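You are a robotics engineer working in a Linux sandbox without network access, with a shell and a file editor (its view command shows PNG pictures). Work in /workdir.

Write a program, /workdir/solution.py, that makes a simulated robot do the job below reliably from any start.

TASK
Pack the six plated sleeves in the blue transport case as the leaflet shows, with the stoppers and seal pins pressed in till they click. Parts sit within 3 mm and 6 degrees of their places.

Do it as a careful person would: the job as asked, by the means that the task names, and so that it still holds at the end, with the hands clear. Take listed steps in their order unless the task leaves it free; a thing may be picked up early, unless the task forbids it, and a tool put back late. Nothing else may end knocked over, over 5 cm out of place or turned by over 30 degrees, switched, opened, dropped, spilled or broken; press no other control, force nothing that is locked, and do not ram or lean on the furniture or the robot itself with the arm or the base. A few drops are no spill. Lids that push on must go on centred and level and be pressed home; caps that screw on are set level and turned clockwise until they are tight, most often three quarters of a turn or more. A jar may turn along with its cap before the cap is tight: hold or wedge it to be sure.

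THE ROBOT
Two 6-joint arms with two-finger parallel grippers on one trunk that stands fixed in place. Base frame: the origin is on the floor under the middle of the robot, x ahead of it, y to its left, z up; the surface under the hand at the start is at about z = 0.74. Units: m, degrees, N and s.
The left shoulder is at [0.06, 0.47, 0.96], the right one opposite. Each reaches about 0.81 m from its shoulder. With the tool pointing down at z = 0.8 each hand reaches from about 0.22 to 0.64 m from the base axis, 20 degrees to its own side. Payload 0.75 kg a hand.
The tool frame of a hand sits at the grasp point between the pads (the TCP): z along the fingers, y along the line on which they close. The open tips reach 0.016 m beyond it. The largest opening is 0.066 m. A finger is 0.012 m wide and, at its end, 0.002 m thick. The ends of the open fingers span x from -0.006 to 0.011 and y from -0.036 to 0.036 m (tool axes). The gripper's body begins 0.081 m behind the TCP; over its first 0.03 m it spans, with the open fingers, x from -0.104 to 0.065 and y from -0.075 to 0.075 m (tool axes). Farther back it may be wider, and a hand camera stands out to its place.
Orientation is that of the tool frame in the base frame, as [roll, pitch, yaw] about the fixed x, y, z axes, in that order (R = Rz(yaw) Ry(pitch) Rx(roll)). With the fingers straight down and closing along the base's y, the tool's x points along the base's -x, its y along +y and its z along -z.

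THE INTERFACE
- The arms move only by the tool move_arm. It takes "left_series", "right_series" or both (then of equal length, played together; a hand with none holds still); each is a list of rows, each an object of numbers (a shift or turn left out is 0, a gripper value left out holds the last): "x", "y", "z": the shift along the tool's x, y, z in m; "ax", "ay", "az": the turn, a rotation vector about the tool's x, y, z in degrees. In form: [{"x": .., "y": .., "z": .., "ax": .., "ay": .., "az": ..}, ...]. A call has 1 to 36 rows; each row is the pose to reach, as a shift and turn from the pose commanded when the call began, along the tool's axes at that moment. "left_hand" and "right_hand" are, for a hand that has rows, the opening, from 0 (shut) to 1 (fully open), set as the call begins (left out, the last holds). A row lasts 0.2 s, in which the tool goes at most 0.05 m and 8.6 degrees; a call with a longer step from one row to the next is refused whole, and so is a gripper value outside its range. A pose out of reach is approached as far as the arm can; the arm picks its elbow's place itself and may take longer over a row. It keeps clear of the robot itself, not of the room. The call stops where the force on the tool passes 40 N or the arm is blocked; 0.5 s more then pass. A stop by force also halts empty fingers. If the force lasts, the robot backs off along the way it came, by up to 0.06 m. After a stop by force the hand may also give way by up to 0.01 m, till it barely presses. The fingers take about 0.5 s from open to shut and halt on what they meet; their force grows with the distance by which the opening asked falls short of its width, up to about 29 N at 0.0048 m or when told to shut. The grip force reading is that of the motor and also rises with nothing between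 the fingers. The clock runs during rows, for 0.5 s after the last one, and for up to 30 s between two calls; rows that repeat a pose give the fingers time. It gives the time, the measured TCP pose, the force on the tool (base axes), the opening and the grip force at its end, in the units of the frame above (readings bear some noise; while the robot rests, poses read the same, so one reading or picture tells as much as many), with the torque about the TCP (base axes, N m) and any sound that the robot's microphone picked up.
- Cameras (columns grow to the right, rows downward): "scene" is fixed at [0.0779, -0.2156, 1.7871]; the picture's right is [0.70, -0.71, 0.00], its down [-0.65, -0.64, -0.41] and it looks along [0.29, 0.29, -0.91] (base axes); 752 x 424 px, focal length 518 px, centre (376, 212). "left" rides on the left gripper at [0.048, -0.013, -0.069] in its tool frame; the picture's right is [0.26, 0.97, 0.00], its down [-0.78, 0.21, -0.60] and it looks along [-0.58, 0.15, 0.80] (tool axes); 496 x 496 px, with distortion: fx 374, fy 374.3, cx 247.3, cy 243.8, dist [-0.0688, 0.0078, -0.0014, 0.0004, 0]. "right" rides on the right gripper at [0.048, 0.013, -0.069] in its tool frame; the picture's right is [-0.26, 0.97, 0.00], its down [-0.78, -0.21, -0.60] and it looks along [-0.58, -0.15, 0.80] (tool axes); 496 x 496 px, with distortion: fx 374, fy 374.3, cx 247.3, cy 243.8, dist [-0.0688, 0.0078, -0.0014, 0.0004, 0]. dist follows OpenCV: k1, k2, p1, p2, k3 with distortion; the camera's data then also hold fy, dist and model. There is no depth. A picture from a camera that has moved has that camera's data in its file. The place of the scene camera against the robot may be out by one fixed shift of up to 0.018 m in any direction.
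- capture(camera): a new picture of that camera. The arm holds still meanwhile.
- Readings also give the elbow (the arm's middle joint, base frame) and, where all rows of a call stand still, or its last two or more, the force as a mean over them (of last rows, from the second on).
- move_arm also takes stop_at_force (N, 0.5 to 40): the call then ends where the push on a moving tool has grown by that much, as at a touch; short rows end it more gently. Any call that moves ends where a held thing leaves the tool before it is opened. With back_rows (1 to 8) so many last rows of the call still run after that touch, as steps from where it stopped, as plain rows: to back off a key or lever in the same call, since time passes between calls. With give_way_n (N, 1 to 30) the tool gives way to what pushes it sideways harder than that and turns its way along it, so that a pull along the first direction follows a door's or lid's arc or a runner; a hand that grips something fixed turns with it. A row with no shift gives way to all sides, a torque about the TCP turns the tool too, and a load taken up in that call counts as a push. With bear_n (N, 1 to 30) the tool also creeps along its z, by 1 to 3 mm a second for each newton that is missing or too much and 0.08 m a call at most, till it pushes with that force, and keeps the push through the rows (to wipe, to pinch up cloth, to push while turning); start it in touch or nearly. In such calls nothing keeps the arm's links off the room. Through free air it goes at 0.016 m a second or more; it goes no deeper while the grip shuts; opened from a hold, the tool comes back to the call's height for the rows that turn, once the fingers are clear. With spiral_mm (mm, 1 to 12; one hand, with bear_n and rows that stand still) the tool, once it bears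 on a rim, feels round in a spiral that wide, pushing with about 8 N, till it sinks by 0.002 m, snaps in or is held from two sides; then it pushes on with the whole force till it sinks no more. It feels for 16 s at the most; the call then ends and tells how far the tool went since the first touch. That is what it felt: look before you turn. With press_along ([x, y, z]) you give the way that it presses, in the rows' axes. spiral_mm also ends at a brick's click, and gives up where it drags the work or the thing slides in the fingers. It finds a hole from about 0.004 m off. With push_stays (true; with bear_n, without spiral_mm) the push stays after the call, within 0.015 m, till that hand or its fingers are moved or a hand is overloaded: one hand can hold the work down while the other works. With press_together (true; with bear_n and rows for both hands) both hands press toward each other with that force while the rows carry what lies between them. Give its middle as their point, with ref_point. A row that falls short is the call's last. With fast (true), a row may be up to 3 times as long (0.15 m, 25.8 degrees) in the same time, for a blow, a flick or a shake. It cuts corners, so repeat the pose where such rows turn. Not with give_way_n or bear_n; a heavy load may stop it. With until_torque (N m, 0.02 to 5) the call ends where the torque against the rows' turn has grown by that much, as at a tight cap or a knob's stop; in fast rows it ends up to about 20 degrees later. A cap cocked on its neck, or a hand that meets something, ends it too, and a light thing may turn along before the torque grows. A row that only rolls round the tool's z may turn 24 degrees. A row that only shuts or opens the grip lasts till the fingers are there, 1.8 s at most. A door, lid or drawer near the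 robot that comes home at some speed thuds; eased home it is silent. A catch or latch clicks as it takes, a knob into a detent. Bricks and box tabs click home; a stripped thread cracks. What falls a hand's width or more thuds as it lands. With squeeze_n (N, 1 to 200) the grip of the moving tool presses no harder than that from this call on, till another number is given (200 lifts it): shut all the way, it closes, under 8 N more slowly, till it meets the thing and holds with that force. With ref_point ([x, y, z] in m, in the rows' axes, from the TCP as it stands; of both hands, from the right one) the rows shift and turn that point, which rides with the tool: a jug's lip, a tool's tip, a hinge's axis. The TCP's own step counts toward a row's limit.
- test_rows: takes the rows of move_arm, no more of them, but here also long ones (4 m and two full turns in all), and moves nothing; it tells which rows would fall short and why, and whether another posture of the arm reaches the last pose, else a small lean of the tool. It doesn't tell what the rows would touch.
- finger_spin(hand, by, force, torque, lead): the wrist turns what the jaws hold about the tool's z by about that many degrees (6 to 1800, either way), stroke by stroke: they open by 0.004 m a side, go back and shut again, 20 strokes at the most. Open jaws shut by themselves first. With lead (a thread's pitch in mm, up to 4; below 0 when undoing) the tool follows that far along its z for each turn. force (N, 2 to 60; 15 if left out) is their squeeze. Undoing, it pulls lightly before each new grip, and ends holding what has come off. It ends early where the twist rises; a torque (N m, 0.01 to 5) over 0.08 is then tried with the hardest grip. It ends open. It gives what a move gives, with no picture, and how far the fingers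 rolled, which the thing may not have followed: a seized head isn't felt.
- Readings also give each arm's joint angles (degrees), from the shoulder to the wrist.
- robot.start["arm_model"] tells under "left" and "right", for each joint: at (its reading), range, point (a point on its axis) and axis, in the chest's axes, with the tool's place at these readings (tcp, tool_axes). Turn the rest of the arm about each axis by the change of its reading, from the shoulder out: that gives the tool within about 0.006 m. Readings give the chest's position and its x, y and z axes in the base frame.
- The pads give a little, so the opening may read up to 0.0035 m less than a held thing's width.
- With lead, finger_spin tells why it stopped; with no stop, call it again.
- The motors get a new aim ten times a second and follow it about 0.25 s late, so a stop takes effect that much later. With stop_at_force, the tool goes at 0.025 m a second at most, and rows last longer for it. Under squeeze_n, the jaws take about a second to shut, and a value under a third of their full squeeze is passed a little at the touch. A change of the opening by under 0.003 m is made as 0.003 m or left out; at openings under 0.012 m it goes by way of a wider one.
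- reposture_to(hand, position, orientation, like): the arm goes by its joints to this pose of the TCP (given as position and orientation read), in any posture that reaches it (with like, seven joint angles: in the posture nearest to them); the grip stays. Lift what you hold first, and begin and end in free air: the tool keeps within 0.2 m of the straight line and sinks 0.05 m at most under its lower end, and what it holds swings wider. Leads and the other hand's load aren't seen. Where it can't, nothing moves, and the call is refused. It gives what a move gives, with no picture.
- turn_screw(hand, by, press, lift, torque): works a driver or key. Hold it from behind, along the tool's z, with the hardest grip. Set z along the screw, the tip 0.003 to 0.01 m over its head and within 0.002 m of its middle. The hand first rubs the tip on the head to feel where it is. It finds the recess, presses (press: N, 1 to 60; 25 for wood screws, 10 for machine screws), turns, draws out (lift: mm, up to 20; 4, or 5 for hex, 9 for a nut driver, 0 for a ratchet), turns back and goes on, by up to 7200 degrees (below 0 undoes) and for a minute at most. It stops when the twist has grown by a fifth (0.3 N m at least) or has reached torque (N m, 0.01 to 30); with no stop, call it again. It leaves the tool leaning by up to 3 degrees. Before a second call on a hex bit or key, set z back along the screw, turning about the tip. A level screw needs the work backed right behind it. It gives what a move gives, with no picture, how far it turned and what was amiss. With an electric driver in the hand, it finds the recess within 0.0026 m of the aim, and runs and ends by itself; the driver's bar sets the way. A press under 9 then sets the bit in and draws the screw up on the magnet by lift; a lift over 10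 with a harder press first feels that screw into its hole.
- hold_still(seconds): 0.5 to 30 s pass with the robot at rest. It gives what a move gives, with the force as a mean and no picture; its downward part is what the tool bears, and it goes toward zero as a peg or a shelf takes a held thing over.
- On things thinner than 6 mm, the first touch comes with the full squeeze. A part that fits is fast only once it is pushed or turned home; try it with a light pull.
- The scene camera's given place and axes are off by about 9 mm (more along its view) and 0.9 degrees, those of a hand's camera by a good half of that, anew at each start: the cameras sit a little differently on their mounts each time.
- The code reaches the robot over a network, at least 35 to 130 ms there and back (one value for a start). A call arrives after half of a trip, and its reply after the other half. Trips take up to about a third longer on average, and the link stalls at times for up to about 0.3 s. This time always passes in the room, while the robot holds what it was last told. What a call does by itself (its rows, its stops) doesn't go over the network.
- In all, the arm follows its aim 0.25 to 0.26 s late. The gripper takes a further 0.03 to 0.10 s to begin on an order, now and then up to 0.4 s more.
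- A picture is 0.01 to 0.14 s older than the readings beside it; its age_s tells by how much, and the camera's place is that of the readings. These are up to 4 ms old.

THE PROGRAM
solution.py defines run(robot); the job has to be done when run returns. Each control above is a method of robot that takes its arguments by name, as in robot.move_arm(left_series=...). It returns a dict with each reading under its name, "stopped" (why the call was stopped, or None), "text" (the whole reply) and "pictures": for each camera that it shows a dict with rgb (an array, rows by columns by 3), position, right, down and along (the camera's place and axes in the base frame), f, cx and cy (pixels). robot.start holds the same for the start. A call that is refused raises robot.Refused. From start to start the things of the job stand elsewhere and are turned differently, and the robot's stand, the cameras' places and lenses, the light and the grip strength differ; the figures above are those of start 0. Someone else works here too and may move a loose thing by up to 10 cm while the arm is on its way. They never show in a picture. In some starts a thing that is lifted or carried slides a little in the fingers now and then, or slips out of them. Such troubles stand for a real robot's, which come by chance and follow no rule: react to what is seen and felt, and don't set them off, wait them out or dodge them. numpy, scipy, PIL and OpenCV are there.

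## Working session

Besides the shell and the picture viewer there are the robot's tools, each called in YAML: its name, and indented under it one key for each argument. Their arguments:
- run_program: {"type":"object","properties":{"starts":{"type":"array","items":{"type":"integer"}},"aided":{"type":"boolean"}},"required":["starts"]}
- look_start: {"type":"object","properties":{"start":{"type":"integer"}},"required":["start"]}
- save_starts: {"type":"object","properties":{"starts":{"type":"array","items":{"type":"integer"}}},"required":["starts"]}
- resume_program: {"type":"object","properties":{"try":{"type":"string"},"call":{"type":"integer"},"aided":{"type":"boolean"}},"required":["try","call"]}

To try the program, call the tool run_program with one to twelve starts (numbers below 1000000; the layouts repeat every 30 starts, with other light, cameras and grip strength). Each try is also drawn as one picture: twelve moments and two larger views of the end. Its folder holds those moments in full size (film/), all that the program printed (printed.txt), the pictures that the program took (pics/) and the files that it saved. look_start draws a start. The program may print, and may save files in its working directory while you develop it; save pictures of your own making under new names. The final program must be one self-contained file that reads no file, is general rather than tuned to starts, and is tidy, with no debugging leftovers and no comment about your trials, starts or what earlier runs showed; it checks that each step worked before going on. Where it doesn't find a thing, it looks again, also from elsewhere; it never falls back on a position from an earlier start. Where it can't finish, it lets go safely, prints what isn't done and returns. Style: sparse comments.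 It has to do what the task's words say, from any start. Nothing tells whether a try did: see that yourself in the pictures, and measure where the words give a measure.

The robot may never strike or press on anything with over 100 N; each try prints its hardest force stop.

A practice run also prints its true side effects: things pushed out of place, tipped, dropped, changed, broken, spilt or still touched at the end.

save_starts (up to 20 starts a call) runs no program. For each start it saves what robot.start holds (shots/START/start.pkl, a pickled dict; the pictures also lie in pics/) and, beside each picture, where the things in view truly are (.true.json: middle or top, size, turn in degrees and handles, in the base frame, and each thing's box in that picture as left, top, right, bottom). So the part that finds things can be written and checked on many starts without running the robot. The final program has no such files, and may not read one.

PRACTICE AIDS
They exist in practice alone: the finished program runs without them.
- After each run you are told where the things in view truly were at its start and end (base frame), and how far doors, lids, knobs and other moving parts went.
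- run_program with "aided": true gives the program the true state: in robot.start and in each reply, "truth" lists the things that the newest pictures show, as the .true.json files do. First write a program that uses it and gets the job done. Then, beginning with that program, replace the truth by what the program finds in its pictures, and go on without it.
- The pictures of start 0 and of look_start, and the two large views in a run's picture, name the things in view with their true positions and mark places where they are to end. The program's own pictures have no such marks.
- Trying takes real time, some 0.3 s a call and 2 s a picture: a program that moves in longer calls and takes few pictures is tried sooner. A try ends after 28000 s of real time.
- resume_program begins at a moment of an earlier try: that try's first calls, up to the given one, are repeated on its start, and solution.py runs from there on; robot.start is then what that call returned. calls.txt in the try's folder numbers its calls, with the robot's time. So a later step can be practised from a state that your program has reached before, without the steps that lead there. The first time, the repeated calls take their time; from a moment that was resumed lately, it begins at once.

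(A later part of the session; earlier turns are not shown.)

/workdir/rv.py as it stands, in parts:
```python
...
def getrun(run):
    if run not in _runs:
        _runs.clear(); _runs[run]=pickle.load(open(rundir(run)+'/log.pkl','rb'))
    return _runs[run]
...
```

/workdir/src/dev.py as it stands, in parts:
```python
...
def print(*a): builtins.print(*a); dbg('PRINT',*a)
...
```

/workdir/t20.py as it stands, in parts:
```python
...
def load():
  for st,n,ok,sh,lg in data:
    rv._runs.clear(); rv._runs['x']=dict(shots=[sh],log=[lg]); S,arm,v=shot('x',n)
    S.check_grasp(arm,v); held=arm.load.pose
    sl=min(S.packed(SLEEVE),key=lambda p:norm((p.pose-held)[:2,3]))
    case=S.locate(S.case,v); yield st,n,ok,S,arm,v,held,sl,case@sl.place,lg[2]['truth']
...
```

```bash
cd /workdir && awk '/seal pin$/{f=1} f' runs/027_start8/out.txt | grep -v "TRUE\|settle\|lower\|bring" | cut -c1-150 | head -150
```

```text
== call 761 t 1413.7 real 1083 seal pin
  workload 2.828455565741046 [] 0
== call 761 t 1413.7 real 1083 seal pin
   left [0.36 0.24 0.75] goal 1 cost 9.8 skew 0 grasp [ 1.1 -0.  24. ] tilt 50
   measure 764 seal pin 63 63 [ 0.5 -0.1 -0.5  0.   0.  -1.2] sd [0.59 0.33 0.7 ]
   measure 766 seal pin 68 70 [-0.3 -0.  -0.5  0.   0.1 -0.2] sd [0.51 0.16 0.39]
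   gripped 0.0165 [-0.2 -0.1 -0.4 -0.   0.1 -0.2] q [-32.2   52.93  73.5   -9.13  94.9  167.95]
   in hand 775 seal pin [(34, 35), (34, 35), (34, 35)] [-0.4 -0.  -0.2 -0.  -0.3 -0. ] w 0.0165
== call 775 t 1440.6 real 1100 seal pin
   left [0.36 0.24 0.78] goal 1 cost 8.3 skew 0 grasp [ 1.1 -0.  24. ] tilt 50
   in hand 778 seal pin [(33, 36), (33, 36), (38, 41)] [ 0.   0.  -0.1  0.  -0.5 -0. ] w 0.0165
   measure 778 case 39 87 [-0.5 -1.1 -0.   0.   0.1  0.3] sd [1.28 1.31 1.5 ]
   off [ 0.7 -0.8  0.  -0.2  0.2 -0.2]
   HOP seal pin 0 4.7
   [call 795] None ['heard: snap']
    press 19 [ 0.15  1.98 -4.89] F [-0.7 -1.4 19. ] 1
   measure 799 case 45 124 [-0.6 -1.   0.   0.   0.1  0.8] sd [0.96 1.03 1.46]
   measure 799 seal pin 30 30 [-0.1 -0.2  0.2  0.   0.  -0. ] sd [0.32 0.44 1.18]
   SEAT [ 97.1  -0.6   8.9  -0.   -0.  120.1]
== call 800 t 1480.0 real 1151 seal pin
   right [ 0.3  -0.21  0.75] goal None cost 12.5 skew 0 grasp [ 1.5 -0.  24. ] tilt 95
   measure 803 seal pin 59 59 [ 0.4  0.1 -0.5 -0.  -0.   0.5] sd [0.19 0.44 0.85]
   measure 805 seal pin 78 78 [-0.   0.1 -0.5 -0.  -0.   0.1] sd [0.1  0.18 0.59]
   gripped 0.0165 [ 0.8 -0.3 -0.6  0.   0.1  0.2] q [ 46.16  24.59 120.21   9.15  33.58  91.85]
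   in hand 815 seal pin [(54, 55), (55, 56), (55, 56)] [-0.   0.  -0.1  0.  -0.3 -0.1] w 0.0165
== call 815 t 1511.5 real 1170 seal pin
   right [ 0.3  -0.21  0.78] goal None cost 12.0 skew 0 grasp [ 1.5 -0.  24. ] tilt 95
   in hand 818 seal pin [(54, 56), (55, 57), (55, 57)] [ 0.   0.  -0.1  0.  -0.3 -0.1] w 0.0165
   off [-1.2 -0.7 -0.6 -0.2  0.5 -0.1]
== call 823 t 1530.8 real 1182 seal pin
   right [ 0.36 -0.13  0.75] goal 0 cost 6.3 skew 0 grasp [ 1.1  0.  24. ] tilt 50
   measure 826 seal pin 63 63 [ 0.7  2.1 -0.7  0.   0.   0.5] sd [0.22 0.13 0.91]
   measure 828 seal pin 69 77 [ 0.1  0.2 -0.4  0.   0.1  0.2] sd [0.23 0.14 0.68]
   gripped 0.0165 [-0.3 -0.1  0.3  0.  -0.2  0.3] q [30.82 48.25 84.62 41.12 67.21 47.68]
   in hand 837 seal pin [(51, 67), (52, 69), (50, 69)] [ 0.3 -0.  -0.   0.1  0.7 -0.2] w 0.0165
== call 837 t 1556.3 real 1196 seal pin
   right [ 0.36 -0.13  0.78] goal 0 cost 5.8 skew 0 grasp [ 1.1  0.  24. ] tilt 50
   in hand 840 seal pin [(66, 68), (67, 70), (67, 69)] [-0.   0.  -0.3 -0.   0.2  0. ] w 0.0165
   measure 840 case 39 46 [-1.   0.9 -0.2 -0.2 -0.  -0.2] sd [0.47 1.48 1.14]
   off [-1.2 -1.2  2.2 -0.1  0.1  0. ]
   HOP seal pin 0 13.2
   in hand 847 seal pin [(67, 69), (66, 69), (66, 69)] [ 0.1  0.  -0.2 -0.   0.   0.1] w 0.0165
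   measure 847 case 44 56 [ 0.5  0.8 -0.4 -0.1  0.  -0. ] sd [0.42 1.43 1.11]
   off [-0.5  2.1 -0.4 -0.1 -0.1  0. ]
   HOP seal pin 1 13.5
   in hand 853 seal pin [(56, 69), (68, 71), (67, 70)] [ 0.3  0.2 -0.7 -0.4  2.6  0.4] w 0.0165
   measure 853 case 48 55 [ 0.3  0.1 -0.4 -0.1 -0.   0.3] sd [0.41 1.4  1.1 ]
   off [-1.7  3.4 -0.1  0.8  2.6  0.2]
   in hand 857 seal pin [(67, 71), (67, 71), (65, 70)] [ 0. -0.  0.  0.  0. -0.] w 0.0165
   measure 857 case 34 45 [-0.2  0.1 -0.4 -0.1  0.   0.2] sd [0.46 1.5  1.11]
   off [ 0.9 -1.4  0.9 -0.7  0.5 -0.1]
   HOP seal pin 2 14.0
   in hand 863 seal pin [(66, 71), (66, 71), (66, 71)] [-0.  0.  0. -0.  0.  0.] w 0.0165
   measure 863 case 37 45 [ 0.5  0.5 -0.5 -0.2  0.   0.3] sd [0.48 1.61 1.13]
   off [-1.1  1.6 -0.8  0.3  0.1  0.1]
   HOP seal pin 3 16.4
   in hand 871 seal pin [(66, 71), (65, 70), (65, 70)] [-0. -0.  0. -0. -0.  0.] w 0.0165
   measure 871 case 35 43 [-0.5 -0.3 -0.3 -0.1  0.   0.2] sd [0.47 1.68 1.18]
   off [-1.1 -0.2 -0.  -0.1  0.1  0.1]
   HOP seal pin 4 16.0
== call 876 t 1613.0 real 1276 seal pin
TROUBLE 876 the seal pin does not click in
== call 877 t 1616.2 real 1280 seal pin
   right [ 0.47 -0.01  0.79] goal 0 cost 6.0 skew 0 grasp [ 1.1  0.  24. ] tilt 50
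   in hand 879 seal pin [(67, 71), (67, 71), (67, 71)] [-0.  0.  0. -0.  0.  0.] w 0.0165
   measure 879 case 40 45 [ 0.3  0.7 -0.6 -0.2  0.  -0. ] sd [0.45 1.58 1.12]
   off [-0.7  1.5 -0.3  0.1  0.1  0.1]
   HOP seal pin 5 15.0
   in hand 887 seal pin [(67, 70), (66, 71), (66, 71)] [ 0.   0.  -0.  -0.   0.1  0. ] w 0.0165
   measure 887 case 44 54 [ 0.5  0.7 -0.3 -0.1  0.   0.1] sd [0.41 1.63 1.13]
   off [-1.7  1.9 -1.2  0.1  0.3  0.1]
   HOP seal pin 6 16.2
   in hand 892 seal pin [(66, 70), (66, 70), (66, 70)] [-0.  -0.   0.  -0.  -0.1  0. ] w 0.0165
   measure 892 case 35 43 [-0.3 -0.3 -0.8 -0.2  0.1  0.3] sd [0.45 1.54 1.09]
   off [-0.7 -0.7  2.1 -0.2 -0.3 -0.2]
   HOP seal pin 7 13.5
   in hand 898 seal pin [(65, 70), (66, 70), (66, 70)] [ 0.  -0.  -0.   0.   0.1 -0. ] w 0.0165
   measure 898 case 36 42 [ 0.3  0.  -0.3 -0.1 -0.  -0.2] sd [0.47 1.74 1.22]
   off [ 0.3  0.7 -0.6  0.1  0.2 -0. ]
   HOP seal pin 8 16.2
   in hand 910 seal pin [(65, 70), (65, 70), (65, 70)] [-0. -0.  0. -0. -0.  0.] w 0.0165
   measure 910 case 38 41 [-0.2  0.3 -0.6 -0.1  0.   0.2] sd [0.43 1.55 1.05]
   off [-0.5 -0.5 -0.1  0.1 -0.3 -0.3]
   HOP seal pin 9 16.4
== call 915 t 1667.1 real 1355 seal pin
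TROUBLE 915 the seal pin does not click in
== call 916 t 1670.4 real 1358 seal pin
   right [ 0.47 -0.01  0.79] goal 0 cost 6.1 skew 0 grasp [ 1.1  0.  24. ] tilt 50
   in hand 918 seal pin [(66, 70), (67, 70), (66, 70)] [-0. -0.  0. -0. -0.  0.] w 0.0165
   measure 918 case 38 41 [ 0.1  0.2 -0.6 -0.2  0.  -0. ] sd [0.46 1.64 1.16]
   off [ 0.1 -0.1  0.4 -0.  -0.1 -0.2]
   HOP seal pin 10 13.8
   in hand 925 seal pin [(66, 70), (66, 70), (65, 70)] [ 0.  0. -0. -0.  0.  0.] w 0.0165
   measure 925 case 41 42 [ 0.7  0.5 -0.2 -0.1  0.   0.1] sd [0.43 1.63 1.13]
   off [-0.9  0.8 -0.3 -0.2 -0.  -0.2]
   HOP seal pin 11 16.5
   in hand 934 seal pin [(65, 70), (64, 70), (65, 70)] [-0. -0.  0. -0.  0.  0.] w 0.0165
   measure 934 case 37 45 [-0.4  0.1 -0.5 -0.1  0.   0. ] sd [0.45 1.61 1.09]
   off [-0.9  0.3 -0.2  0.2  0.1 -0.3]
   HOP seal pin 12 16.3
   in hand 939 seal pin [(66, 70), (66, 70), (66, 70)] [-0. -0. -0. -0.  0.  0.] w 0.0165
   measure 939 case 35 42 [ 0.2  0.  -0.7 -0.2  0.  -0.1] sd [0.46 1.63 1.16]
   off [ 0.2 -0.   0.5 -0.  -0.1 -0. ]
   HOP seal pin 13 16.8
   in hand 948 seal pin [(66, 70), (65, 69), (64, 70)] [ 0.   0.  -0.  -0.   0.1  0. ] w 0.0165
   measure 948 case 39 51 [ 0.5  0.7 -0.2 -0.  -0.   0.2] sd [0.42 1.75 1.22]
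   off [-1.7  1.5 -1.4  0.4  0.3 -0.1]
   HOP seal pin 14 16.3
== call 951 t 1717.5 real 1428 seal pin
TROUBLE 951 the seal pin does not click in
   carry seal pin [ 0.47 -0.01  0.79] right cost 4.5 skew 0 to [ 0.41 -0.16] 12
   in hand 955 seal pin [(54, 71), (54, 71), (60, 71)] [ 0.1  0.   0.1 -0.   0.2 -0. ] w 0.0165
   off [-1.2 -0.1  0.1  0.1  0.4 -0.1]
== call 961 t 1740.6 real 1449 seal pin
  workload 2.8486101892049804 [] 0
== call 961 t 1740.6 real 1449 seal pin
   right [ 0.42 -0.17  0.75] goal 0 cost 7.5 skew 0 grasp [ 1.2  0.  24. ] tilt 55
   measure 963 seal pin 65 65 [ 1.2  0.8 -0.2  0.   0.   0.1] sd [0.16 0.14 0.91]
   measure 965 seal pin 73 79 [-0.1  0.4 -0.2  0.1  0.  -0.1] sd [0.16 0.16 0.68]
   gripped 0.0165 [-0.4  0.8 -0.8  0.1 -0.3 -0.3] q [23.21 43.45 91.68 42.81 56.14 55.34]
   in hand 974 seal pin [(59, 70), (65, 71), (70, 72)] [ 0.3 -0.   0.1  0.   1.  -0.1] w 0.0165
== call 974 t 1757.2 real 1459 seal pin
   right [ 0.42 -0.17  0.78] goal 0 cost 6.5 skew 0 grasp [ 1.2  0.  24. ] tilt 55
   in hand 977 seal pin [(54, 70), (58, 71), (60, 71)] [-0.1 -0.  -0.1  0.   0.2 -0. ] w 0.0165
   measure 977 case 34 41 [-0.4  0.3 -0.5 -0.1  0.1  0.5] sd [0.44 1.75 1.08]
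   off [-1.7 -0.2 -0.1 -0.2  0.2 -0.1]
   HOP seal pin 0 13.3
   in hand 982 seal pin [(58, 71), (62, 71), (63, 71)] [ 0.  0.  0. -0.  1.  0.] w 0.0165
   measure 982 case 28 38 [-0.3 -1.1 -0.3  0.   0.   0.2] sd [0.45 1.97 1.25]
   off [-0.8  0.4 -0.6  0.2  1.1 -0.2]
   HOP seal pin 1 13.1
   in hand 990 seal pin [(55, 72), (63, 72), (58, 73)] [ 0.   0.  -0.6  0.   2.5  0.2] w 0.0165
   measure 990 case 28 38 [-0.1 -0.3  0.1  0.   0.   0.2] sd [0.43 1.91 1.21]
   off [-0.3  0.1 -0.3 -0.1  2.5  0.2]
   in hand 994 seal pin [(60, 74), (57, 71), (59, 73)] [ 0.  0.  0. -0.  0.  0.] w 0.0165
   measure 994 case 26 36 [ 0.5  0.5 -0.3 -0.1  0.  -0.1] sd [0.42 1.97 1.24]
   off [-0.3  0.4  1.6  0.2  1.8 -0. ]
   HOP seal pin 2 13.1
   in hand 1003 seal pin [(61, 74), (62, 72), (58, 72)] [-0.  0. -0. -0.  0.  0.] w 0.0165
   measure 1003 case 32 37 [-0.1  0.4 -0.3 -0.   0.   0.5] sd [0.41 1.94 1.07]
   off [-1.4  1.  -0.7 -0.1 -0.   0.2]
   HOP seal pin 3 16.0
   in hand 1011 seal pin [(61, 74), (61, 71), (64, 73)] [ 0.   0.   0.  -0.   0.1  0. ] w 0.0165
   measure 1011 case 29 36 [ 0.1  0.4 -0.4 -0.1  0.1 -0.1] sd [0.4  1.89 1.05]
   off [-0.3 -1.1 -0.2 -0.3 -0.1 -0. ]
   HOP seal pin 4 13.5
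== call 1018 t 1820.1 real 1540 seal pin
TROUBLE 1018 the seal pin does not click in
== call 1019 t 1823.4 real 1543 seal pin
   right [ 0.48 -0.    0.79] goal 0 cost 6.6 skew 0 grasp [ 1.2  0.  24. ] tilt 55
```

```bash
cd /workdir && sed -n '/== call 1019/,$p' runs/027_start8/out.txt | grep -v "TRUE\|settle\|bring" | cut -c1-150 | head -50; python3 rv.py 27_8 3 1 840 -840 863 -863 977 1011
```

```text
== call 1019 t 1823.4 real 1543 seal pin
   right [ 0.48 -0.    0.79] goal 0 cost 6.6 skew 0 grasp [ 1.2  0.  24. ] tilt 55
   in hand 1021 seal pin [(60, 72), (61, 72), (57, 72)] [-0.  -0.  -0.2  0.   0.3 -0.1] w 0.0165
   measure 1021 case 31 39 [ 0.6 -0.1 -0.2 -0.  -0.   0. ] sd [0.57 1.96 1.29]
   off [-0.3  0.4  0.8 -0.3  0.4  0.1]
    lower [-1.25  0.32 11.4 ] Fz 4.2
    lower [-1.16  2.11 11.33] Fz 6.9
   HOP seal pin 5 13.3
   in hand 1030 seal pin [(55, 72), (61, 75), (60, 74)] [-0.  -0.  -0.3  0.   1.1 -0.1] w 0.0165
   measure 1030 case 33 37 [ 0.4 -0.2 -0.2 -0.  -0.   0.4] sd [0.57 1.97 1.28]
   off [-0.3 -0.2  0.6 -0.2  1.2  0. ]
    lower [-0.53  0.57 13.93] Fz 5.4
    lower [ 0.69  1.82 13.73] Fz 7.3
   HOP seal pin 6 15.7
   in hand 1037 seal pin [(60, 74), (59, 74), (59, 75)] [ 0.1  0.  -0.1 -0.   0.8  0. ] w 0.0165
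   measure 1037 case 35 41 [ 0.3  1.  -0.5 -0.1  0.   0. ] sd [0.53 1.88 1.16]
   off [-0.6 -0.3  1.  -0.2  0.5 -0. ]
    lower [ 0.93  0.58 12.65] Fz 3.3
    lower [ 1.22  0.49 10.86] Fz 6.3
    lower [ 1.19  0.69 10.26] Fz 5.3
    lower [ 1.09  0.66 10.24] Fz 6.4
   HOP seal pin 7 12.2
   [call 1048] None ['heard: snap']
    press 16 [ -0.35  -1.14 -11.57] F [-5.3 -2.8 18.2] 1
   measure 1052 case 8 8 [-0.3 -0.6 -0.2  0.   0.  -0.7] sd [1.9  2.89 1.36]
   measure 1052 seal pin 51 53 [ 0.   1.   0.6 -0.  -0.   0. ] sd [0.14 0.77 0.26]
   SEAT [-97.6   2.6   9.3  -0.    0.  -49.8]
PRINT The case is packed and sealed.
== call 1057 t 1880.7 real 1604 end
end real 1604 cpu 56 ['VmHWM:\t  419716 kB\n']
```

```bash
cd /workdir && sed -n '/call 351\]/,/== call 44/p' runs/027_start17/out.txt | grep -v "TRUE\|settle\|lower\|bring" | cut -c1-260 | head -70; grep -B8 "call 351\]" runs/027_start17/out.txt | cut -c1-200
```

```text
   [call 351] stopped in row 7 (left hand): the held thing left the tool; the commanded pose is now the measured one []
== call 351 t 706.5 real 545 sleeve
TROUBLE 351 the sleeve slipped from the hand
   [call 357] None ['left hand out of reach, approached as far as the arm can: row 29 (row 29: joint 5 at its end (1 is at the shoulder); short by 0.004 m and 1.0 degrees)']
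   [call 358] None ['left hand out of reach, approached as far as the arm can: row 1 (row 1: joint 5 at its end (1 is at the shoulder); short by 0.005 m and 2.0 degrees)']
   [call 359] None ['left hand out of reach, approached as far as the arm can: row 2 (row 2: joint 5 at its end (1 is at the shoulder); short by 0.008 m and 2.0 degrees)']
   sought sleeve [0.47 0.33 0.8 ] -> [(array([0.39, 0.3 , 0.77]), np.float64(0.02125090718674675)), (array([0.31, 0.37, 0.77]), np.float64(0.04215192631448703))]
== call 359 t 729.3 real 558 sleeve
TROUBLE 359 the left arm is blocked
== call 359 t 729.3 real 558 sleeve
   left [0.39 0.3  0.77] goal 1 cost 4.7 skew 0 grasp [-0.  0. 50.] tilt 20
   measure 362 sleeve 4 115 [ 0.7 -1.   0.2 -0.   0.   0. ] sd [1.86 0.91 1.28]
== call 362 t 737.6 real 563 sleeve
TROUBLE 362 lost sight of the sleeve
   [call 365] None ['left hand out of reach, approached as far as the arm can: row 13 (row 13: joint 4 at its end (1 is at the shoulder); short by 0.004 m and 5.0 degrees)']
   [call 366] None ['left hand out of reach, approached as far as the arm can: row 4 (row 4: joint 4 at its end (1 is at the shoulder); short by 0.004 m and 4.0 degrees)']
   [call 367] None ['left hand out of reach, approached as far as the arm can: row 3 (row 3: joint 4 at its end (1 is at the shoulder); short by 0.006 m and 4.0 degrees)']
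   sought sleeve [0.39 0.3  0.77] -> [(array([0.39, 0.3 , 0.77]), np.float64(0.02125090718674675)), (array([0.31, 0.37, 0.77]), np.float64(0.04215192631448703))]
== call 367 t 748.3 real 571 sleeve
TROUBLE 367 the left arm is blocked
== call 367 t 748.3 real 571 sleeve
   left [0.39 0.3  0.77] goal 1 cost 4.9 skew 0 grasp [-0.  0. 50.] tilt 20
   measure 370 sleeve 3 114 [ 0.  -0.9 -0.1  0.   0.  -0. ] sd [1.96 1.15 1.3 ]
== call 370 t 754.5 real 575 sleeve
TROUBLE 370 lost sight of the sleeve
   [call 373] None ['left hand out of reach, approached as far as the arm can: row 12 (row 12: joint 4 at its end (1 is at the shoulder); short by 0.004 m and 5.0 degrees)']
   [call 374] None ['left hand out of reach, approached as far as the arm can: row 4 (row 4: joint 4 at its end (1 is at the shoulder); short by 0.003 m and 4.0 degrees)']
   [call 375] None ['left hand out of reach, approached as far as the arm can: row 2 (row 2: joint 4 at its end (1 is at the shoulder); short by 0.004 m and 4.0 degrees)']
   sought sleeve [0.39 0.3  0.77] -> [(array([0.39, 0.3 , 0.77]), np.float64(0.02125090718674675)), (array([0.31, 0.37, 0.77]), np.float64(0.04215192631448703))]
== call 375 t 764.6 real 581 sleeve
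TROUBLE 375 the left arm is blocked
== call 375 t 764.6 real 581 sleeve
   left [0.31 0.37 0.77] goal 1 cost 5.0 skew 0 grasp [ 0.  0. 50.] tilt 20
   measure 378 sleeve 2 116 [-0.8 -3.2 -0.3 -0.   0.   0. ] sd [1.65 1.04 1.37]
== call 378 t 769.5 real 584 sleeve
TROUBLE 378 lost sight of the sleeve
   [call 383] None ['left hand out of reach, approached as far as the arm can: row 9 (row 9: joint 4 at its end (1 is at the shoulder); short by 0.01 m and 4.0 degrees)']
   [call 384] None ['left hand out of reach, approached as far as the arm can: row 3 (row 3: joint 4 at its end (1 is at the shoulder); short by 0.009 m and 5.0 degrees)']
   [call 385] None ['left hand out of reach, approached as far as the arm can: row 3 (row 3: joint 4 at its end (1 is at the shoulder); short by 0.008 m and 5.0 degrees)']
   sought sleeve [0.31 0.37 0.77] -> [(array([0.39, 0.3 , 0.77]), np.float64(0.02125090718674675)), (array([0.31, 0.37, 0.77]), np.float64(0.04215192631448703))]
== call 385 t 783.9 real 595 sleeve
TROUBLE 385 the left arm is blocked
== call 385 t 783.9 real 595 sleeve
   left [0.39 0.3  0.77] goal 1 cost 5.1 skew 0 grasp [ 0. -0. 50.] tilt 15
   measure 388 sleeve 91 112 [0.1 0.2 0.  0.  0.  0. ] sd [0.4  0.13 0.39]
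   measure 390 sleeve 85 121 [-0.1 -0.  -0.6 -0.  -0.1  0. ] sd [0.26 0.12 0.38]
   gripped 0.0337 [-0.1  0.  -0.7 -0.1 -0.2 -0.5] q [-32.4   15.65 125.59  19.59  29.15 -48.63]
   in hand 398 sleeve [(71, 111), (70, 111), (70, 111)] [-0.3  0.  -0.1 -0.1 -0.   0. ] w 0.0337
== call 398 t 807.7 real 612 sleeve
   left [0.39 0.3  0.8 ] goal 1 cost 4.6 skew 0 grasp [ 0. -0. 50.] tilt 15
   in hand 400 sleeve [(93, 112), (100, 112), (98, 112)] [ 0.1  0.  -0.3  0.2  0.3 -0. ] w 0.0337
   measure 400 case 92 93 [-0.2 -0.2  0.4  0.  -0.   0. ] sd [0.38 0.45 0.48]
   off [-2.7  0.8  1.3 -0.2  0.4 -0.3]
   measure 415 case 126 130 [-0.2  0.2  0.3  0.1  0.1  0.1] sd [0.27 0.24 0.33]
   measure 415 bore 40 53 [-0.   0.2  0.1 -0.1 -0.  -0. ] sd [0.37 0.36 0.78]
   SEAT [ -44.2   22.9    4.1   -0.1   -0.  -169.9]
== call 416 t 834.9 real 633 sleeve
   left [0.31 0.37 0.77] goal 0 cost 6.1 skew 0 grasp [ 0.  0. 50.] tilt 35
   measure 418 sleeve 12 93 [ 3.3 -2.3 -1.2  0.   0.  -0. ] sd [0.47 0.41 1.11]
== call 418 t 840.4 real 636 sleeve
TROUBLE 418 lost sight of the sleeve
   measure 422 sleeve 47 51 [ 0.4  0.1 -0.5  0.  -0.  -0. ] sd [0.63 0.6  1.23]
   sought sleeve [0.31 0.37 0.77] -> [(array([0.31, 0.37, 0.77]), np.float64(0.04215192631448703))]
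== call 429 t 882.6 real 657 sleeve
   left [0.31 0.37 0.77] goal 1 cost 6.6 skew 0 grasp [ 0. -0. 50.] tilt 15
   measure 433 sleeve 89 111 [-0.6 -0.4 -0.3  0.1  0.   0. ] sd [0.26 0.25 0.39]
   measure 435 sleeve 79 122 [ 0.1  0.2 -0.1 -0.  -0.1  0. ] sd [0.18 0.22 0.38]
   gripped 0.034 [-0.1  0.1 -1.2  0.1 -0.2 -0.6] q [-32.01   4.39 143.63  30.03  30.4  -88.2 ]
   in hand 445 sleeve [(82, 113), (81, 112), (82, 112)] [ 0.3  0.   0.2 -0.2  0.2  0. ] w 0.034
== call 445 t 915.7 real 677 sleeve
   TRUE plated sleeve [  0.27 -21.02  13.  ] 176.0 [0.744, 0.802]
== call 339 t 687.5 real 533 sleeve
   left [0.47 0.33 0.77] goal 1 cost 4.5 skew 0 grasp [ 0.  0. 50.] tilt 20
   measure 341 sleeve 102 114 [-0.1 -0.1  0.4  0.  -0.1 -0. ] sd [0.32 0.14 0.33]
   measure 343 sleeve 89 122 [ 0.1  0.2  0.3  0.  -0.1 -0. ] sd [0.26 0.13 0.33]
    settle 3 [ 1.98 -1.06 -3.95 -0.03 -0.46 -0.29]
    settle 1 [ 0.37  0.56  0.08  0.29 -0.01 -0.27]
   gripped 0.0337 [ 0.5 -0.4  0.   0.1  0.1 -0.4] q [-23.11  21.98 115.95  23.56  28.27 -47.8 ]
   [call 351] stopped in row 7 (left hand): the held thing left the tool; the commanded pose is now the measured one []
```

View /workdir/v/a.png

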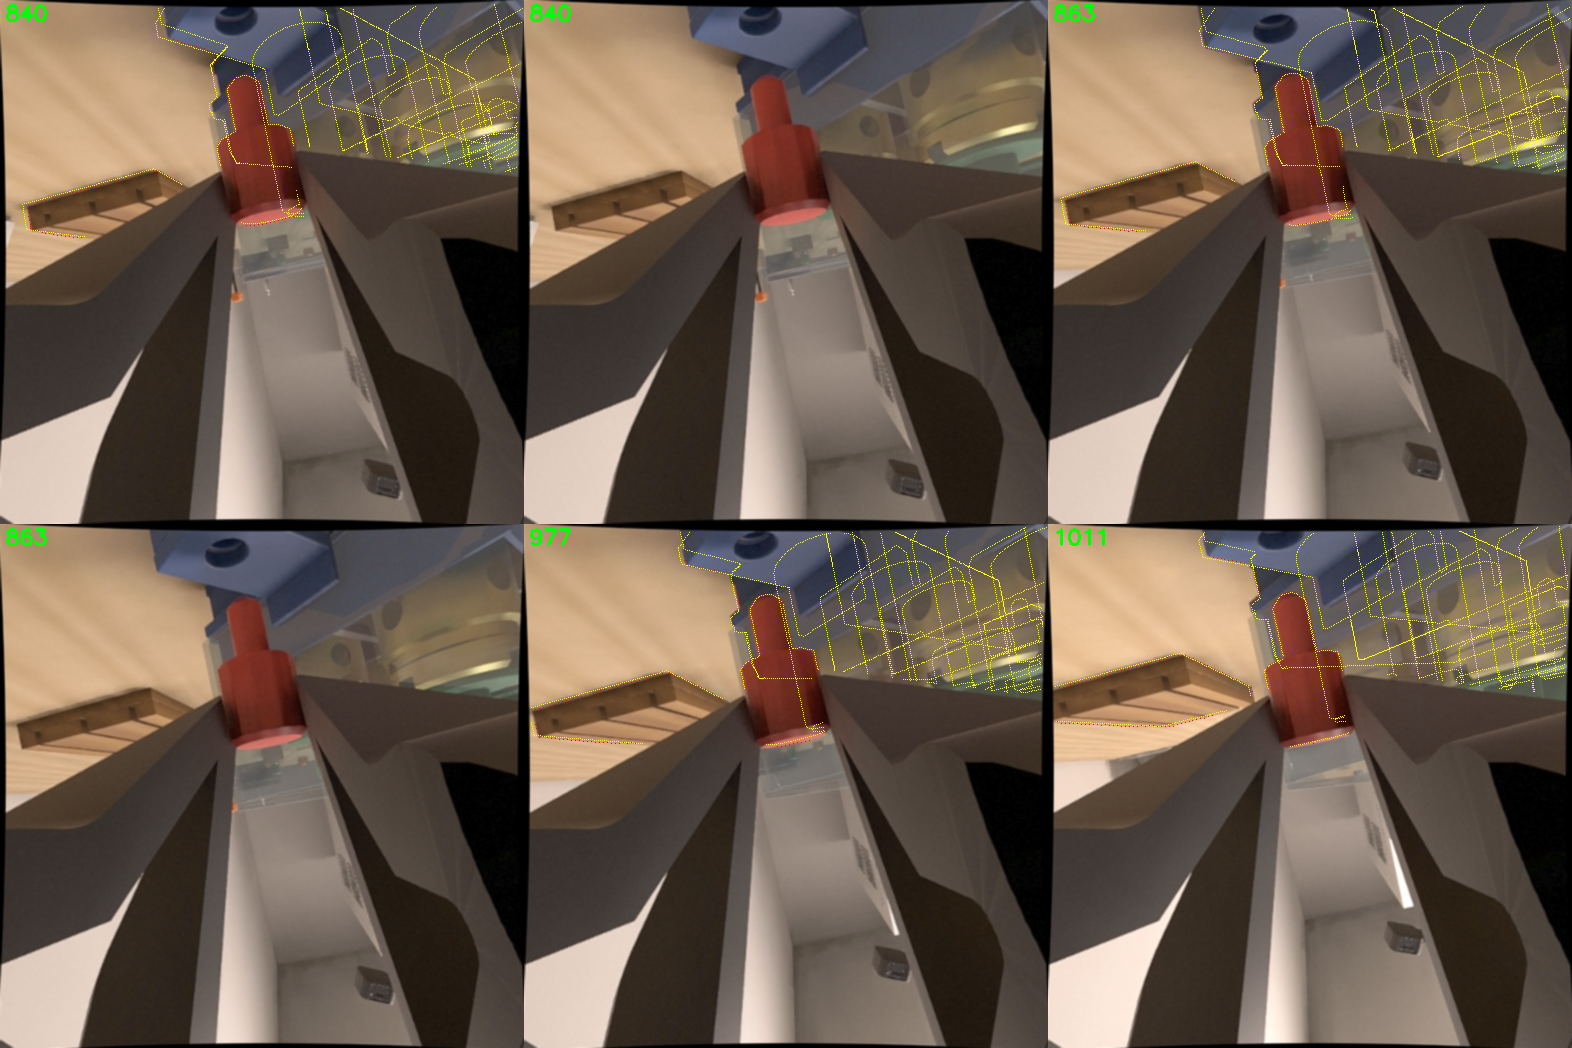

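```bash
cd /workdir && python3 - <<'EOF'
import glob,re
for name in ('seal pin','stopper','hood'):
    print(name)
    for d in sorted(glob.glob('runs/02[3457]_*')):
        s=''
        for l in open(d+'/out.txt'):
            m=re.match(r'\s+HOP (.*) (\d+) ([-\d.]+)',l)
            if m: cur=m[1]
            if m and m[1]==name: s+=' '+m[3]
            m=re.match(r'\s+press (\d+) \[(.*?)\].* (\d)$',l)
            if m and cur==name: s+='(%sN %.0f)%s'%(m[1],float(m[2].split()[2]),' |' if int(m[3]) else '')
        if s: print('  ',d[6:],s)
EOF
```

```text
seal pin
   23_start11  10.5(19N -11) | 6.0(19N -7) |
   23_start12  11.4(16N -11) |
   23_start2  10.7(16N -10) | 15.3
   23_start4  9.8(16N -10) | 12.8(16N -13) |
   23_start5  11.4(16N -11) | 12.0(16N -11) |
   24_start12  5.2(19N -5) | 12.1(19N -12) |
   24_start26  10.9(22N -13) | 10.5(16N -10) |
   24_start6  10.8(16N -11) | 11.1(16N -12) |
   24_start9  11.9(16N -12) | 10.8(19N -11) |
   25_start10  11.5(19N -12) | 10.1(16N -10) |
   25_start16  11.2(19N -12) | 10.2(13N -7) 10.2(4N -0) 23.8 23.0 26.7 10.2(16N -10) |
   25_start2  12.8(16N -13) | 10.8(19N -11) |
   25_start27  9.9(16N -10) | 11.0(16N -10) |
   25_start28  12.0(19N -13) | 14.8 10.8(19N -10) |
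   25_start29  16.6 16.2 16.6 12.3(16N -10) | 10.9(16N -12) |
   25_start3  10.2(16N -10) | 10.7(16N -11) |
   25_start7  11.1(16N -12) | 10.0(19N -10) |
   27_start0  12.6(19N -13) | 12.7(16N -13) |
   27_start1  5.3(25N -9) | 11.9(16N -12) |
   27_start13  11.0(19N -11) | 9.8(16N -10) |
   27_start14  10.6(22N -12) | 4.0(16N -4) |
   27_start15  11.6(16N -13) | 4.7(13N -4) |
   27_start17  11.1(19N -12) | 10.4(16N -10) |
   27_start18  10.8(16N -11) | 11.8(16N -11) |
   27_start8  4.7(19N -5) | 13.2 13.5 14.0 16.4 16.0 15.0 16.2 13.5 16.2 16.4 13.8 16.5 16.3 16.8 16.3 13.3 13.1 13.1 16.0 13.5 13.3 15.7 12.2(16N -12) |
stopper
   23_start11  1.4(22N -2) | 1.9(22N -2) | 1.4(22N -2) | 1.3(22N -3) | 2.3(22N -3) | 1.7(19N -2) |
   23_start12  2.7(16N -3) | 2.9(19N -3) | 2.4(19N -2) | 1.5(25N -2) | 1.5(16N -2) | 1.6(19N -2) |
   23_start2  2.2(19N -2) | 1.4(19N -3) | 1.4(22N -2) | 2.9(19N -2) | 1.8(19N -2) | 2.7(19N -5) |
   23_start4  1.5(19N -1) | 2.2(19N -3) | 1.9(22N -1) | 2.5(19N -2) | 2.4(22N -2) | 2.2(16N -3) |
   23_start5  2.7(22N -2) | 2.2(22N -1) | 1.4(19N -2) | 2.0(22N -2) | 1.8(22N -2) | 2.8(19N -2) |
   23_start7  2.4(22N -2) | 2.6(25N -4) | 1.7(19N -1) | 2.1(19N -2) | 2.1(22N -2) | 2.1(22N -2) |
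   23_start9  2.1(22N -2) | 2.3(22N -3) | 1.9(19N -2) | 2.6(22N -2) | 1.9(22N -2) | 2.6(22N -6) |
   24_start10  1.7(22N -2) | 2.6(19N -3) | 1.6(22N -2) | 1.4(22N -2) | 1.7(22N -3) | 2.9(22N -4) |
   24_start12  2.5(19N -3) | 2.2(19N -3) | 2.7(22N -2) | 2.8(19N -3) | 2.6(19N -3) | 2.6(16N -2) |
   24_start26  9.0 2.9(19N -3) | 1.3(19N -1) | 2.0(19N -1) | 2.8(22N -3) | 2.8(19N -2) | 8.4 2.6(19N -3) |
   24_start6  1.9(19N -3) | 2.9(22N -5) | 2.5(19N -2) | 2.5(19N -3) | 1.4(19N -2) | 2.6(16N -3) |
   24_start9  2.5(22N -3) | 1.5(25N -2) | 1.9(25N -2) | 2.3(19N -4) | 2.3(16N -2) | 2.2(16N -2) |
   25_start10  2.7(22N -3) | 2.2(22N -2) | 2.4(22N -2) | 2.3(22N -3) | 1.3(22N -2) | 1.5(22N -2) |
   25_start16  2.3(22N -2) | 2.4(22N -4) | 3.0(22N -3) | 2.8(22N -3) | 2.5(22N -3) | 1.4(22N -2) |
   25_start2  1.5(22N -2) | 1.7(22N -2) | 1.8(25N -2) | 2.7(19N -3) | 2.1(19N -5) | 2.3(19N -3) |
   25_start27  1.3(25N -2) | 2.5(25N -2) | 1.6(16N -2) | 1.6(19N -2) | 2.7(22N -3) | 2.4(16N -2) |
   25_start28  1.6(19N -3) | 2.2(19N -2) | 2.9(19N -3) | 2.8(16N -3) | 2.7(22N -3) | 2.7(19N -3) |
   25_start29  2.8(22N -2) | 1.6(22N -1) | 2.8(19N -2) | 1.9(22N -2) | 2.2(22N -2) | 2.6(22N -3) |
   25_start3  2.3(25N -3) | 1.7(25N -3) | 2.9(25N -3) | 1.8(19N -2) | 2.0(22N -2) | 2.5(19N -3) |
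   25_start7  2.2(22N -2) | 2.5(19N -3) | 1.7(22N -2) | 2.5(22N -4) | 7.7 2.8(19N -2) | 2.9(19N -3) |
   27_start0  0.9(19N -2) | 2.5(19N -3) | 2.8(19N -3) | 2.7(19N -4) | 2.6(22N -2) | 2.2(16N -2) |
   27_start1  2.9(19N -2) | 2.2(19N -4) | 2.8(19N -3) | 2.0(19N -3) | 1.5(19N -3) | 1.7(25N -6) |
   27_start13  2.5(19N -4) | 2.8(22N -3) | 2.1(19N -2) | 2.1(19N -2) | 2.1(19N -4) | 2.9(16N -3) |
   27_start14  2.6(22N -3) | 1.6(22N -2) | 2.9(19N -4) | 2.6(19N -3) | 2.0(19N -2) | 1.9(19N -2) |
   27_start15  2.5(19N -3) | 1.8(22N -2) | 3.0(19N -3) | 2.4(22N -2) | 2.3(22N -2) | 2.4(19N -2) |
   27_start17  1.9(25N -4) | 1.5(25N -4) | 1.8(19N -1) | 1.6(19N -2) | 1.7(19N -4) | 1.9(16N -2) |
   27_start18  2.6(22N -5) | 2.7(22N -2) | 1.7(22N -2) | 2.0(22N -2) | 2.7(19N -3) | 1.8(19N -2) |
   27_start8  1.8(19N -2) | 1.4(22N -2) | 7.9 7.5 2.6(22N -4) | 1.9(19N -2) | 1.8(22N -3) | 2.8(19N -2) |
hood
   27_start0  1.1
   27_start1  -1.1
   27_start13  0.4
   27_start14  -0.5
   27_start15  -0.9
   27_start17  -0.7
   27_start18  0.2
   27_start8  -0.6
```

```bash
cd /workdir && cat > t37.py <<'EOF'
from rv import *
run,a,b=sys.argv[1],int(sys.argv[2]),int(sys.argv[3])
for n,k,x,i in getrun(run)['log'][1:]:
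    if a<=i<=b:
        s=[c for c in('left','right') if c+'_series' in k or k.get('hand')==c or k.get('camera')==c]
        s=s[0] if s else 'left'
        print(i,n,s,len(k.get(s+'_series',[])),x.get(s+'_joint angles'),x.get(s+'_position'),'F',x.get(s+'_ft_force'),str(x.get('stopped'))[:40],k.get('like') and np.round(k['like']))
EOF
python3 t37.py 27_17 349 390; python3 -c "
import pickle
r=pickle.load(open('runs/027_start17/log.pkl','rb'))['log'][0][2]; print(r['arm_model']['left'])"; python3 rv.py 27_17 3 0.9 361 362 370 378 388 418
```

```text
349 move_arm left 3 [23.1, 21.9, 0.0, 115.9, -23.5, 28.3, 47.6] [0.4631, 0.3391, 0.8047] F [0.4, 0.7, 2.3] None None
350 move_arm left 2 [23.1, 22.0, 0.0, 115.9, -23.5, 28.3, 47.7] [0.4631, 0.3392, 0.8046] F [0.3, 0.4, 3.3] None None
351 move_arm left 12 [23.1, 18.4, 0.0, 114.9, -20.9, 31.9, 44.5] [0.466, 0.3376, 0.8318] F [-0.8, -0.7, -0.6] stopped in row 7 (left hand): the held t None
352 move_arm left 2 [23.1, 18.4, 0.0, 114.9, -20.9, 31.9, 44.5] [0.4659, 0.3376, 0.8318] F [0.8, 0.8, -0.9] None None
353 move_arm left 13 [23.1, 12.2, 0.0, 112.9, -17.5, 38.5, 40.7] [0.4673, 0.3371, 0.8813] F [3.3, -1.4, -3.4] None None
354 move_arm left 24 [68.4, -5.5, 0.0, 141.8, -69.7, 45.9, 143.7] [0.2951, 0.2428, 0.9126] F [3.0, -4.5, -2.5] None None
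355 reposture_to left 0 [68.5, -5.5, 0.0, 141.9, 111.0, -45.6, -36.2] [0.2929, 0.2428, 0.9111] F [2.1, -3.1, -1.7] None [ -69.   -6.    0.  142.   69.   46. -144.]
356 capture left 0 None None F None None None
357 move_arm left 36 [28.4, 39.4, 0.0, 53.4, 170.9, -104.0, -48.7] [0.4951, 0.2696, 0.9509] F [-12.5, 7.0, -2.8] None None
358 move_arm left 29 [28.2, 39.7, 0.0, 53.2, 171.3, -104.4, -48.7] [0.4951, 0.2701, 0.9491] F [-13.3, 6.7, -2.0] None None
359 move_arm left 30 [28.2, 39.7, 0.0, 53.0, 171.3, -104.6, -48.7] [0.4949, 0.27, 0.95] F [-12.8, 7.0, -2.9] None None
360 move_arm left 34 [43.1, 13.9, 0.0, 131.8, 143.7, -30.0, -96.0] [0.341, 0.2878, 0.8007] F [1.7, -1.4, 4.0] None None
361 reposture_to left 0 [43.1, 13.9, 0.0, 131.8, 143.2, -30.0, -95.8] [0.3418, 0.288, 0.8009] F [3.4, -2.9, -1.8] None [-43.  13.   0. 132.  37.  30. -85.]
362 capture left 0 None None F None None None
363 move_arm left 2 [43.2, 13.9, 0.0, 131.9, 143.2, -30.0, -95.8] [0.3415, 0.2877, 0.8009] F [1.9, -1.1, -0.8] None None
364 move_arm left 13 [43.4, 6.6, 0.0, 130.6, 150.5, -36.9, -104.3] [0.3401, 0.2861, 0.8434] F [-0.3, 0.9, -6.0] None None
365 move_arm left 26 [29.6, -5.0, 0.0, 128.5, 175.4, -50.8, -98.4] [0.3299, 0.331, 0.9002] F [6.3, -3.7, 0.2] None None
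366 move_arm left 26 [29.4, -7.9, 0.0, 127.8, 175.4, -54.0, -93.5] [0.3272, 0.3346, 0.9174] F [5.1, -3.9, -0.1] None None
367 move_arm left 25 [28.8, -9.0, 0.0, 128.5, 175.5, -54.5, -89.1] [0.3235, 0.3395, 0.9193] F [1.2, -0.4, 2.8] None None
368 move_arm left 23 [43.4, 13.6, 0.0, 131.9, 142.7, -30.5, -94.7] [0.3416, 0.2885, 0.8028] F [1.6, -1.0, 4.4] None None
369 reposture_to left 0 [43.4, 13.6, 0.0, 131.9, 143.1, -30.2, -95.5] [0.3408, 0.2877, 0.8021] F [-0.6, 0.5, 0.3] None [-43.  13.   0. 132.  37.  30. -85.]
370 capture left 0 None None F None None None
371 move_arm left 2 [43.4, 13.6, 0.0, 131.9, 143.1, -30.2, -95.5] [0.3408, 0.2877, 0.8021] F [-0.1, -0.9, 0.6] None None
372 move_arm left 13 [43.4, 6.4, 0.0, 130.4, 150.4, -37.4, -104.4] [0.3405, 0.287, 0.8447] F [-0.7, 2.0, -4.8] None None
373 move_arm left 25 [29.5, -4.9, 0.0, 128.6, 175.1, -50.7, -98.3] [0.3304, 0.3323, 0.8995] F [6.4, -5.2, -1.3] None None
374 move_arm left 26 [29.2, -8.0, 0.0, 127.5, 175.3, -54.6, -93.7] [0.3276, 0.3358, 0.9194] F [6.1, -4.0, -0.1] None None
375 move_arm left 24 [28.8, -8.0, 0.0, 128.6, 175.4, -54.2, -89.5] [0.3234, 0.3403, 0.9139] F [4.4, -2.1, 1.6] None None
376 move_arm left 17 [42.1, -0.5, 0.0, 146.1, 144.6, -36.7, -78.1] [0.2816, 0.3628, 0.8256] F [1.2, -1.4, 4.3] None None
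377 reposture_to left 0 [42.1, -0.2, 0.0, 146.1, 144.7, -36.7, -78.6] [0.2811, 0.3631, 0.8245] F [-0.8, 1.6, 2.5] None [ -42.   -0.    0.  146.   36.   36. -101.]
378 capture left 0 None None F None None None
379 move_arm left 2 [42.1, -0.2, 0.0, 146.1, 144.6, -36.7, -78.6] [0.2813, 0.3631, 0.8246] F [-0.3, -0.1, 0.9] None None
380 move_arm left 13 [42.2, -8.6, 0.0, 143.5, 151.6, -45.6, -88.0] [0.2813, 0.3614, 0.8661] F [0.6, -0.1, -5.5] None None
381 move_arm left 21 [58.8, 9.7, 0.0, 105.7, 161.4, -71.6, -28.4] [0.2984, 0.1932, 0.928] F [-2.1, 4.7, -0.4] None None
382 capture left 0 None None F None None None
383 move_arm left 36 [39.2, 7.6, 0.0, 110.5, 175.2, -71.4, -36.5] [0.326, 0.2732, 0.9117] F [6.1, -5.5, 0.5] None None
384 move_arm left 33 [37.0, 6.7, 0.0, 111.9, 175.3, -71.1, -36.5] [0.328, 0.2871, 0.9112] F [5.6, -6.0, -1.1] None None
385 move_arm left 32 [35.2, 5.7, 0.0, 113.1, 175.4, -71.0, -36.3] [0.3289, 0.299, 0.9118] F [5.8, -4.9, -1.2] None None
386 move_arm left 28 [37.7, 10.8, 0.0, 132.8, 157.7, -28.1, -123.7] [0.3411, 0.2975, 0.8089] F [1.7, -0.1, 3.7] None None
387 reposture_to left 0 [38.2, 11.5, 0.0, 132.5, -21.6, 28.3, 56.0] [0.3386, 0.2957, 0.8055] F [-4.5, 3.3, 1.9] None [-38.  11.   0. 132.  22.  28. -57.]
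388 capture left 0 None None F None None None
389 move_arm left 6 [32.2, 11.8, 0.0, 124.6, -16.2, 33.7, 44.1] [0.3845, 0.3025, 0.8303] F [-5.7, 3.6, 0.5] None None
390 capture left 0 None None F None None None
{'at': [41.79, 12.0, 0.0, 83.52, -0.04, 85.49, 41.55], 'range': [[-175.0, 175.0], [-104.0, 70.0], [0.0, 0.0], [2.0, 178.0], [-175.0, 175.0], [-105.0, 126.0], [-175.0, 175.0]], 'point': [[0.06, 0.47, -0.048], [0.06, 0.47, 0.0], [0.06, 0.47, 0.0], [0.1499, 0.3896, 0.2811], [0.2984, 0.2569, 0.2618], [0.3726, 0.1906, 0.2522], [0.3712, 0.1919, 0.1475]], 'axis': [[0.0, 0.0, -1.0], [0.6664, 0.7456, 0.0], [0.0, 0.0, 0.0], [0.6664, 0.7456, 0.0], [-0.7421, 0.6633, 0.0963], [0.6665, 0.7455, 0.0008], [0.0127, -0.0124, 0.9998]], 'slides': [False, False, False, False, False, False, False], 'tcp': [0.3701, 0.1931, 0.0525], 'tool_axes': [[-0.9999, 0.0035, 0.012], [0.0036, 0.9999, 0.0124], [-0.0119, 0.0124, -0.9999]]}Traceback (most recent call last):
  File "/workdir/rv.py", line 27, in <module>
    sheet([draw(run,abs(int(n)),1,int(n)<0) for n in sys.argv[4:]],cols,'v/a.png',scale)
           ~~~~^^^^^^^^^^^^^^^^^^^^^^^^^^^^
  File "/workdir/rv.py", line 22, in draw
    S,arm,v=shot(run,n)
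            ~~~~^^^^^^^
  File "/workdir/rv.py", line 16, in shot
    D=getrun(run); _,side,st=[s for s in D['shots'] if s[0]==n][0]
                             ~~~~~~~~~~~~~~~~~~~~~~~~~~~~~~~~~~^^^
IndexError: list index out of range
```

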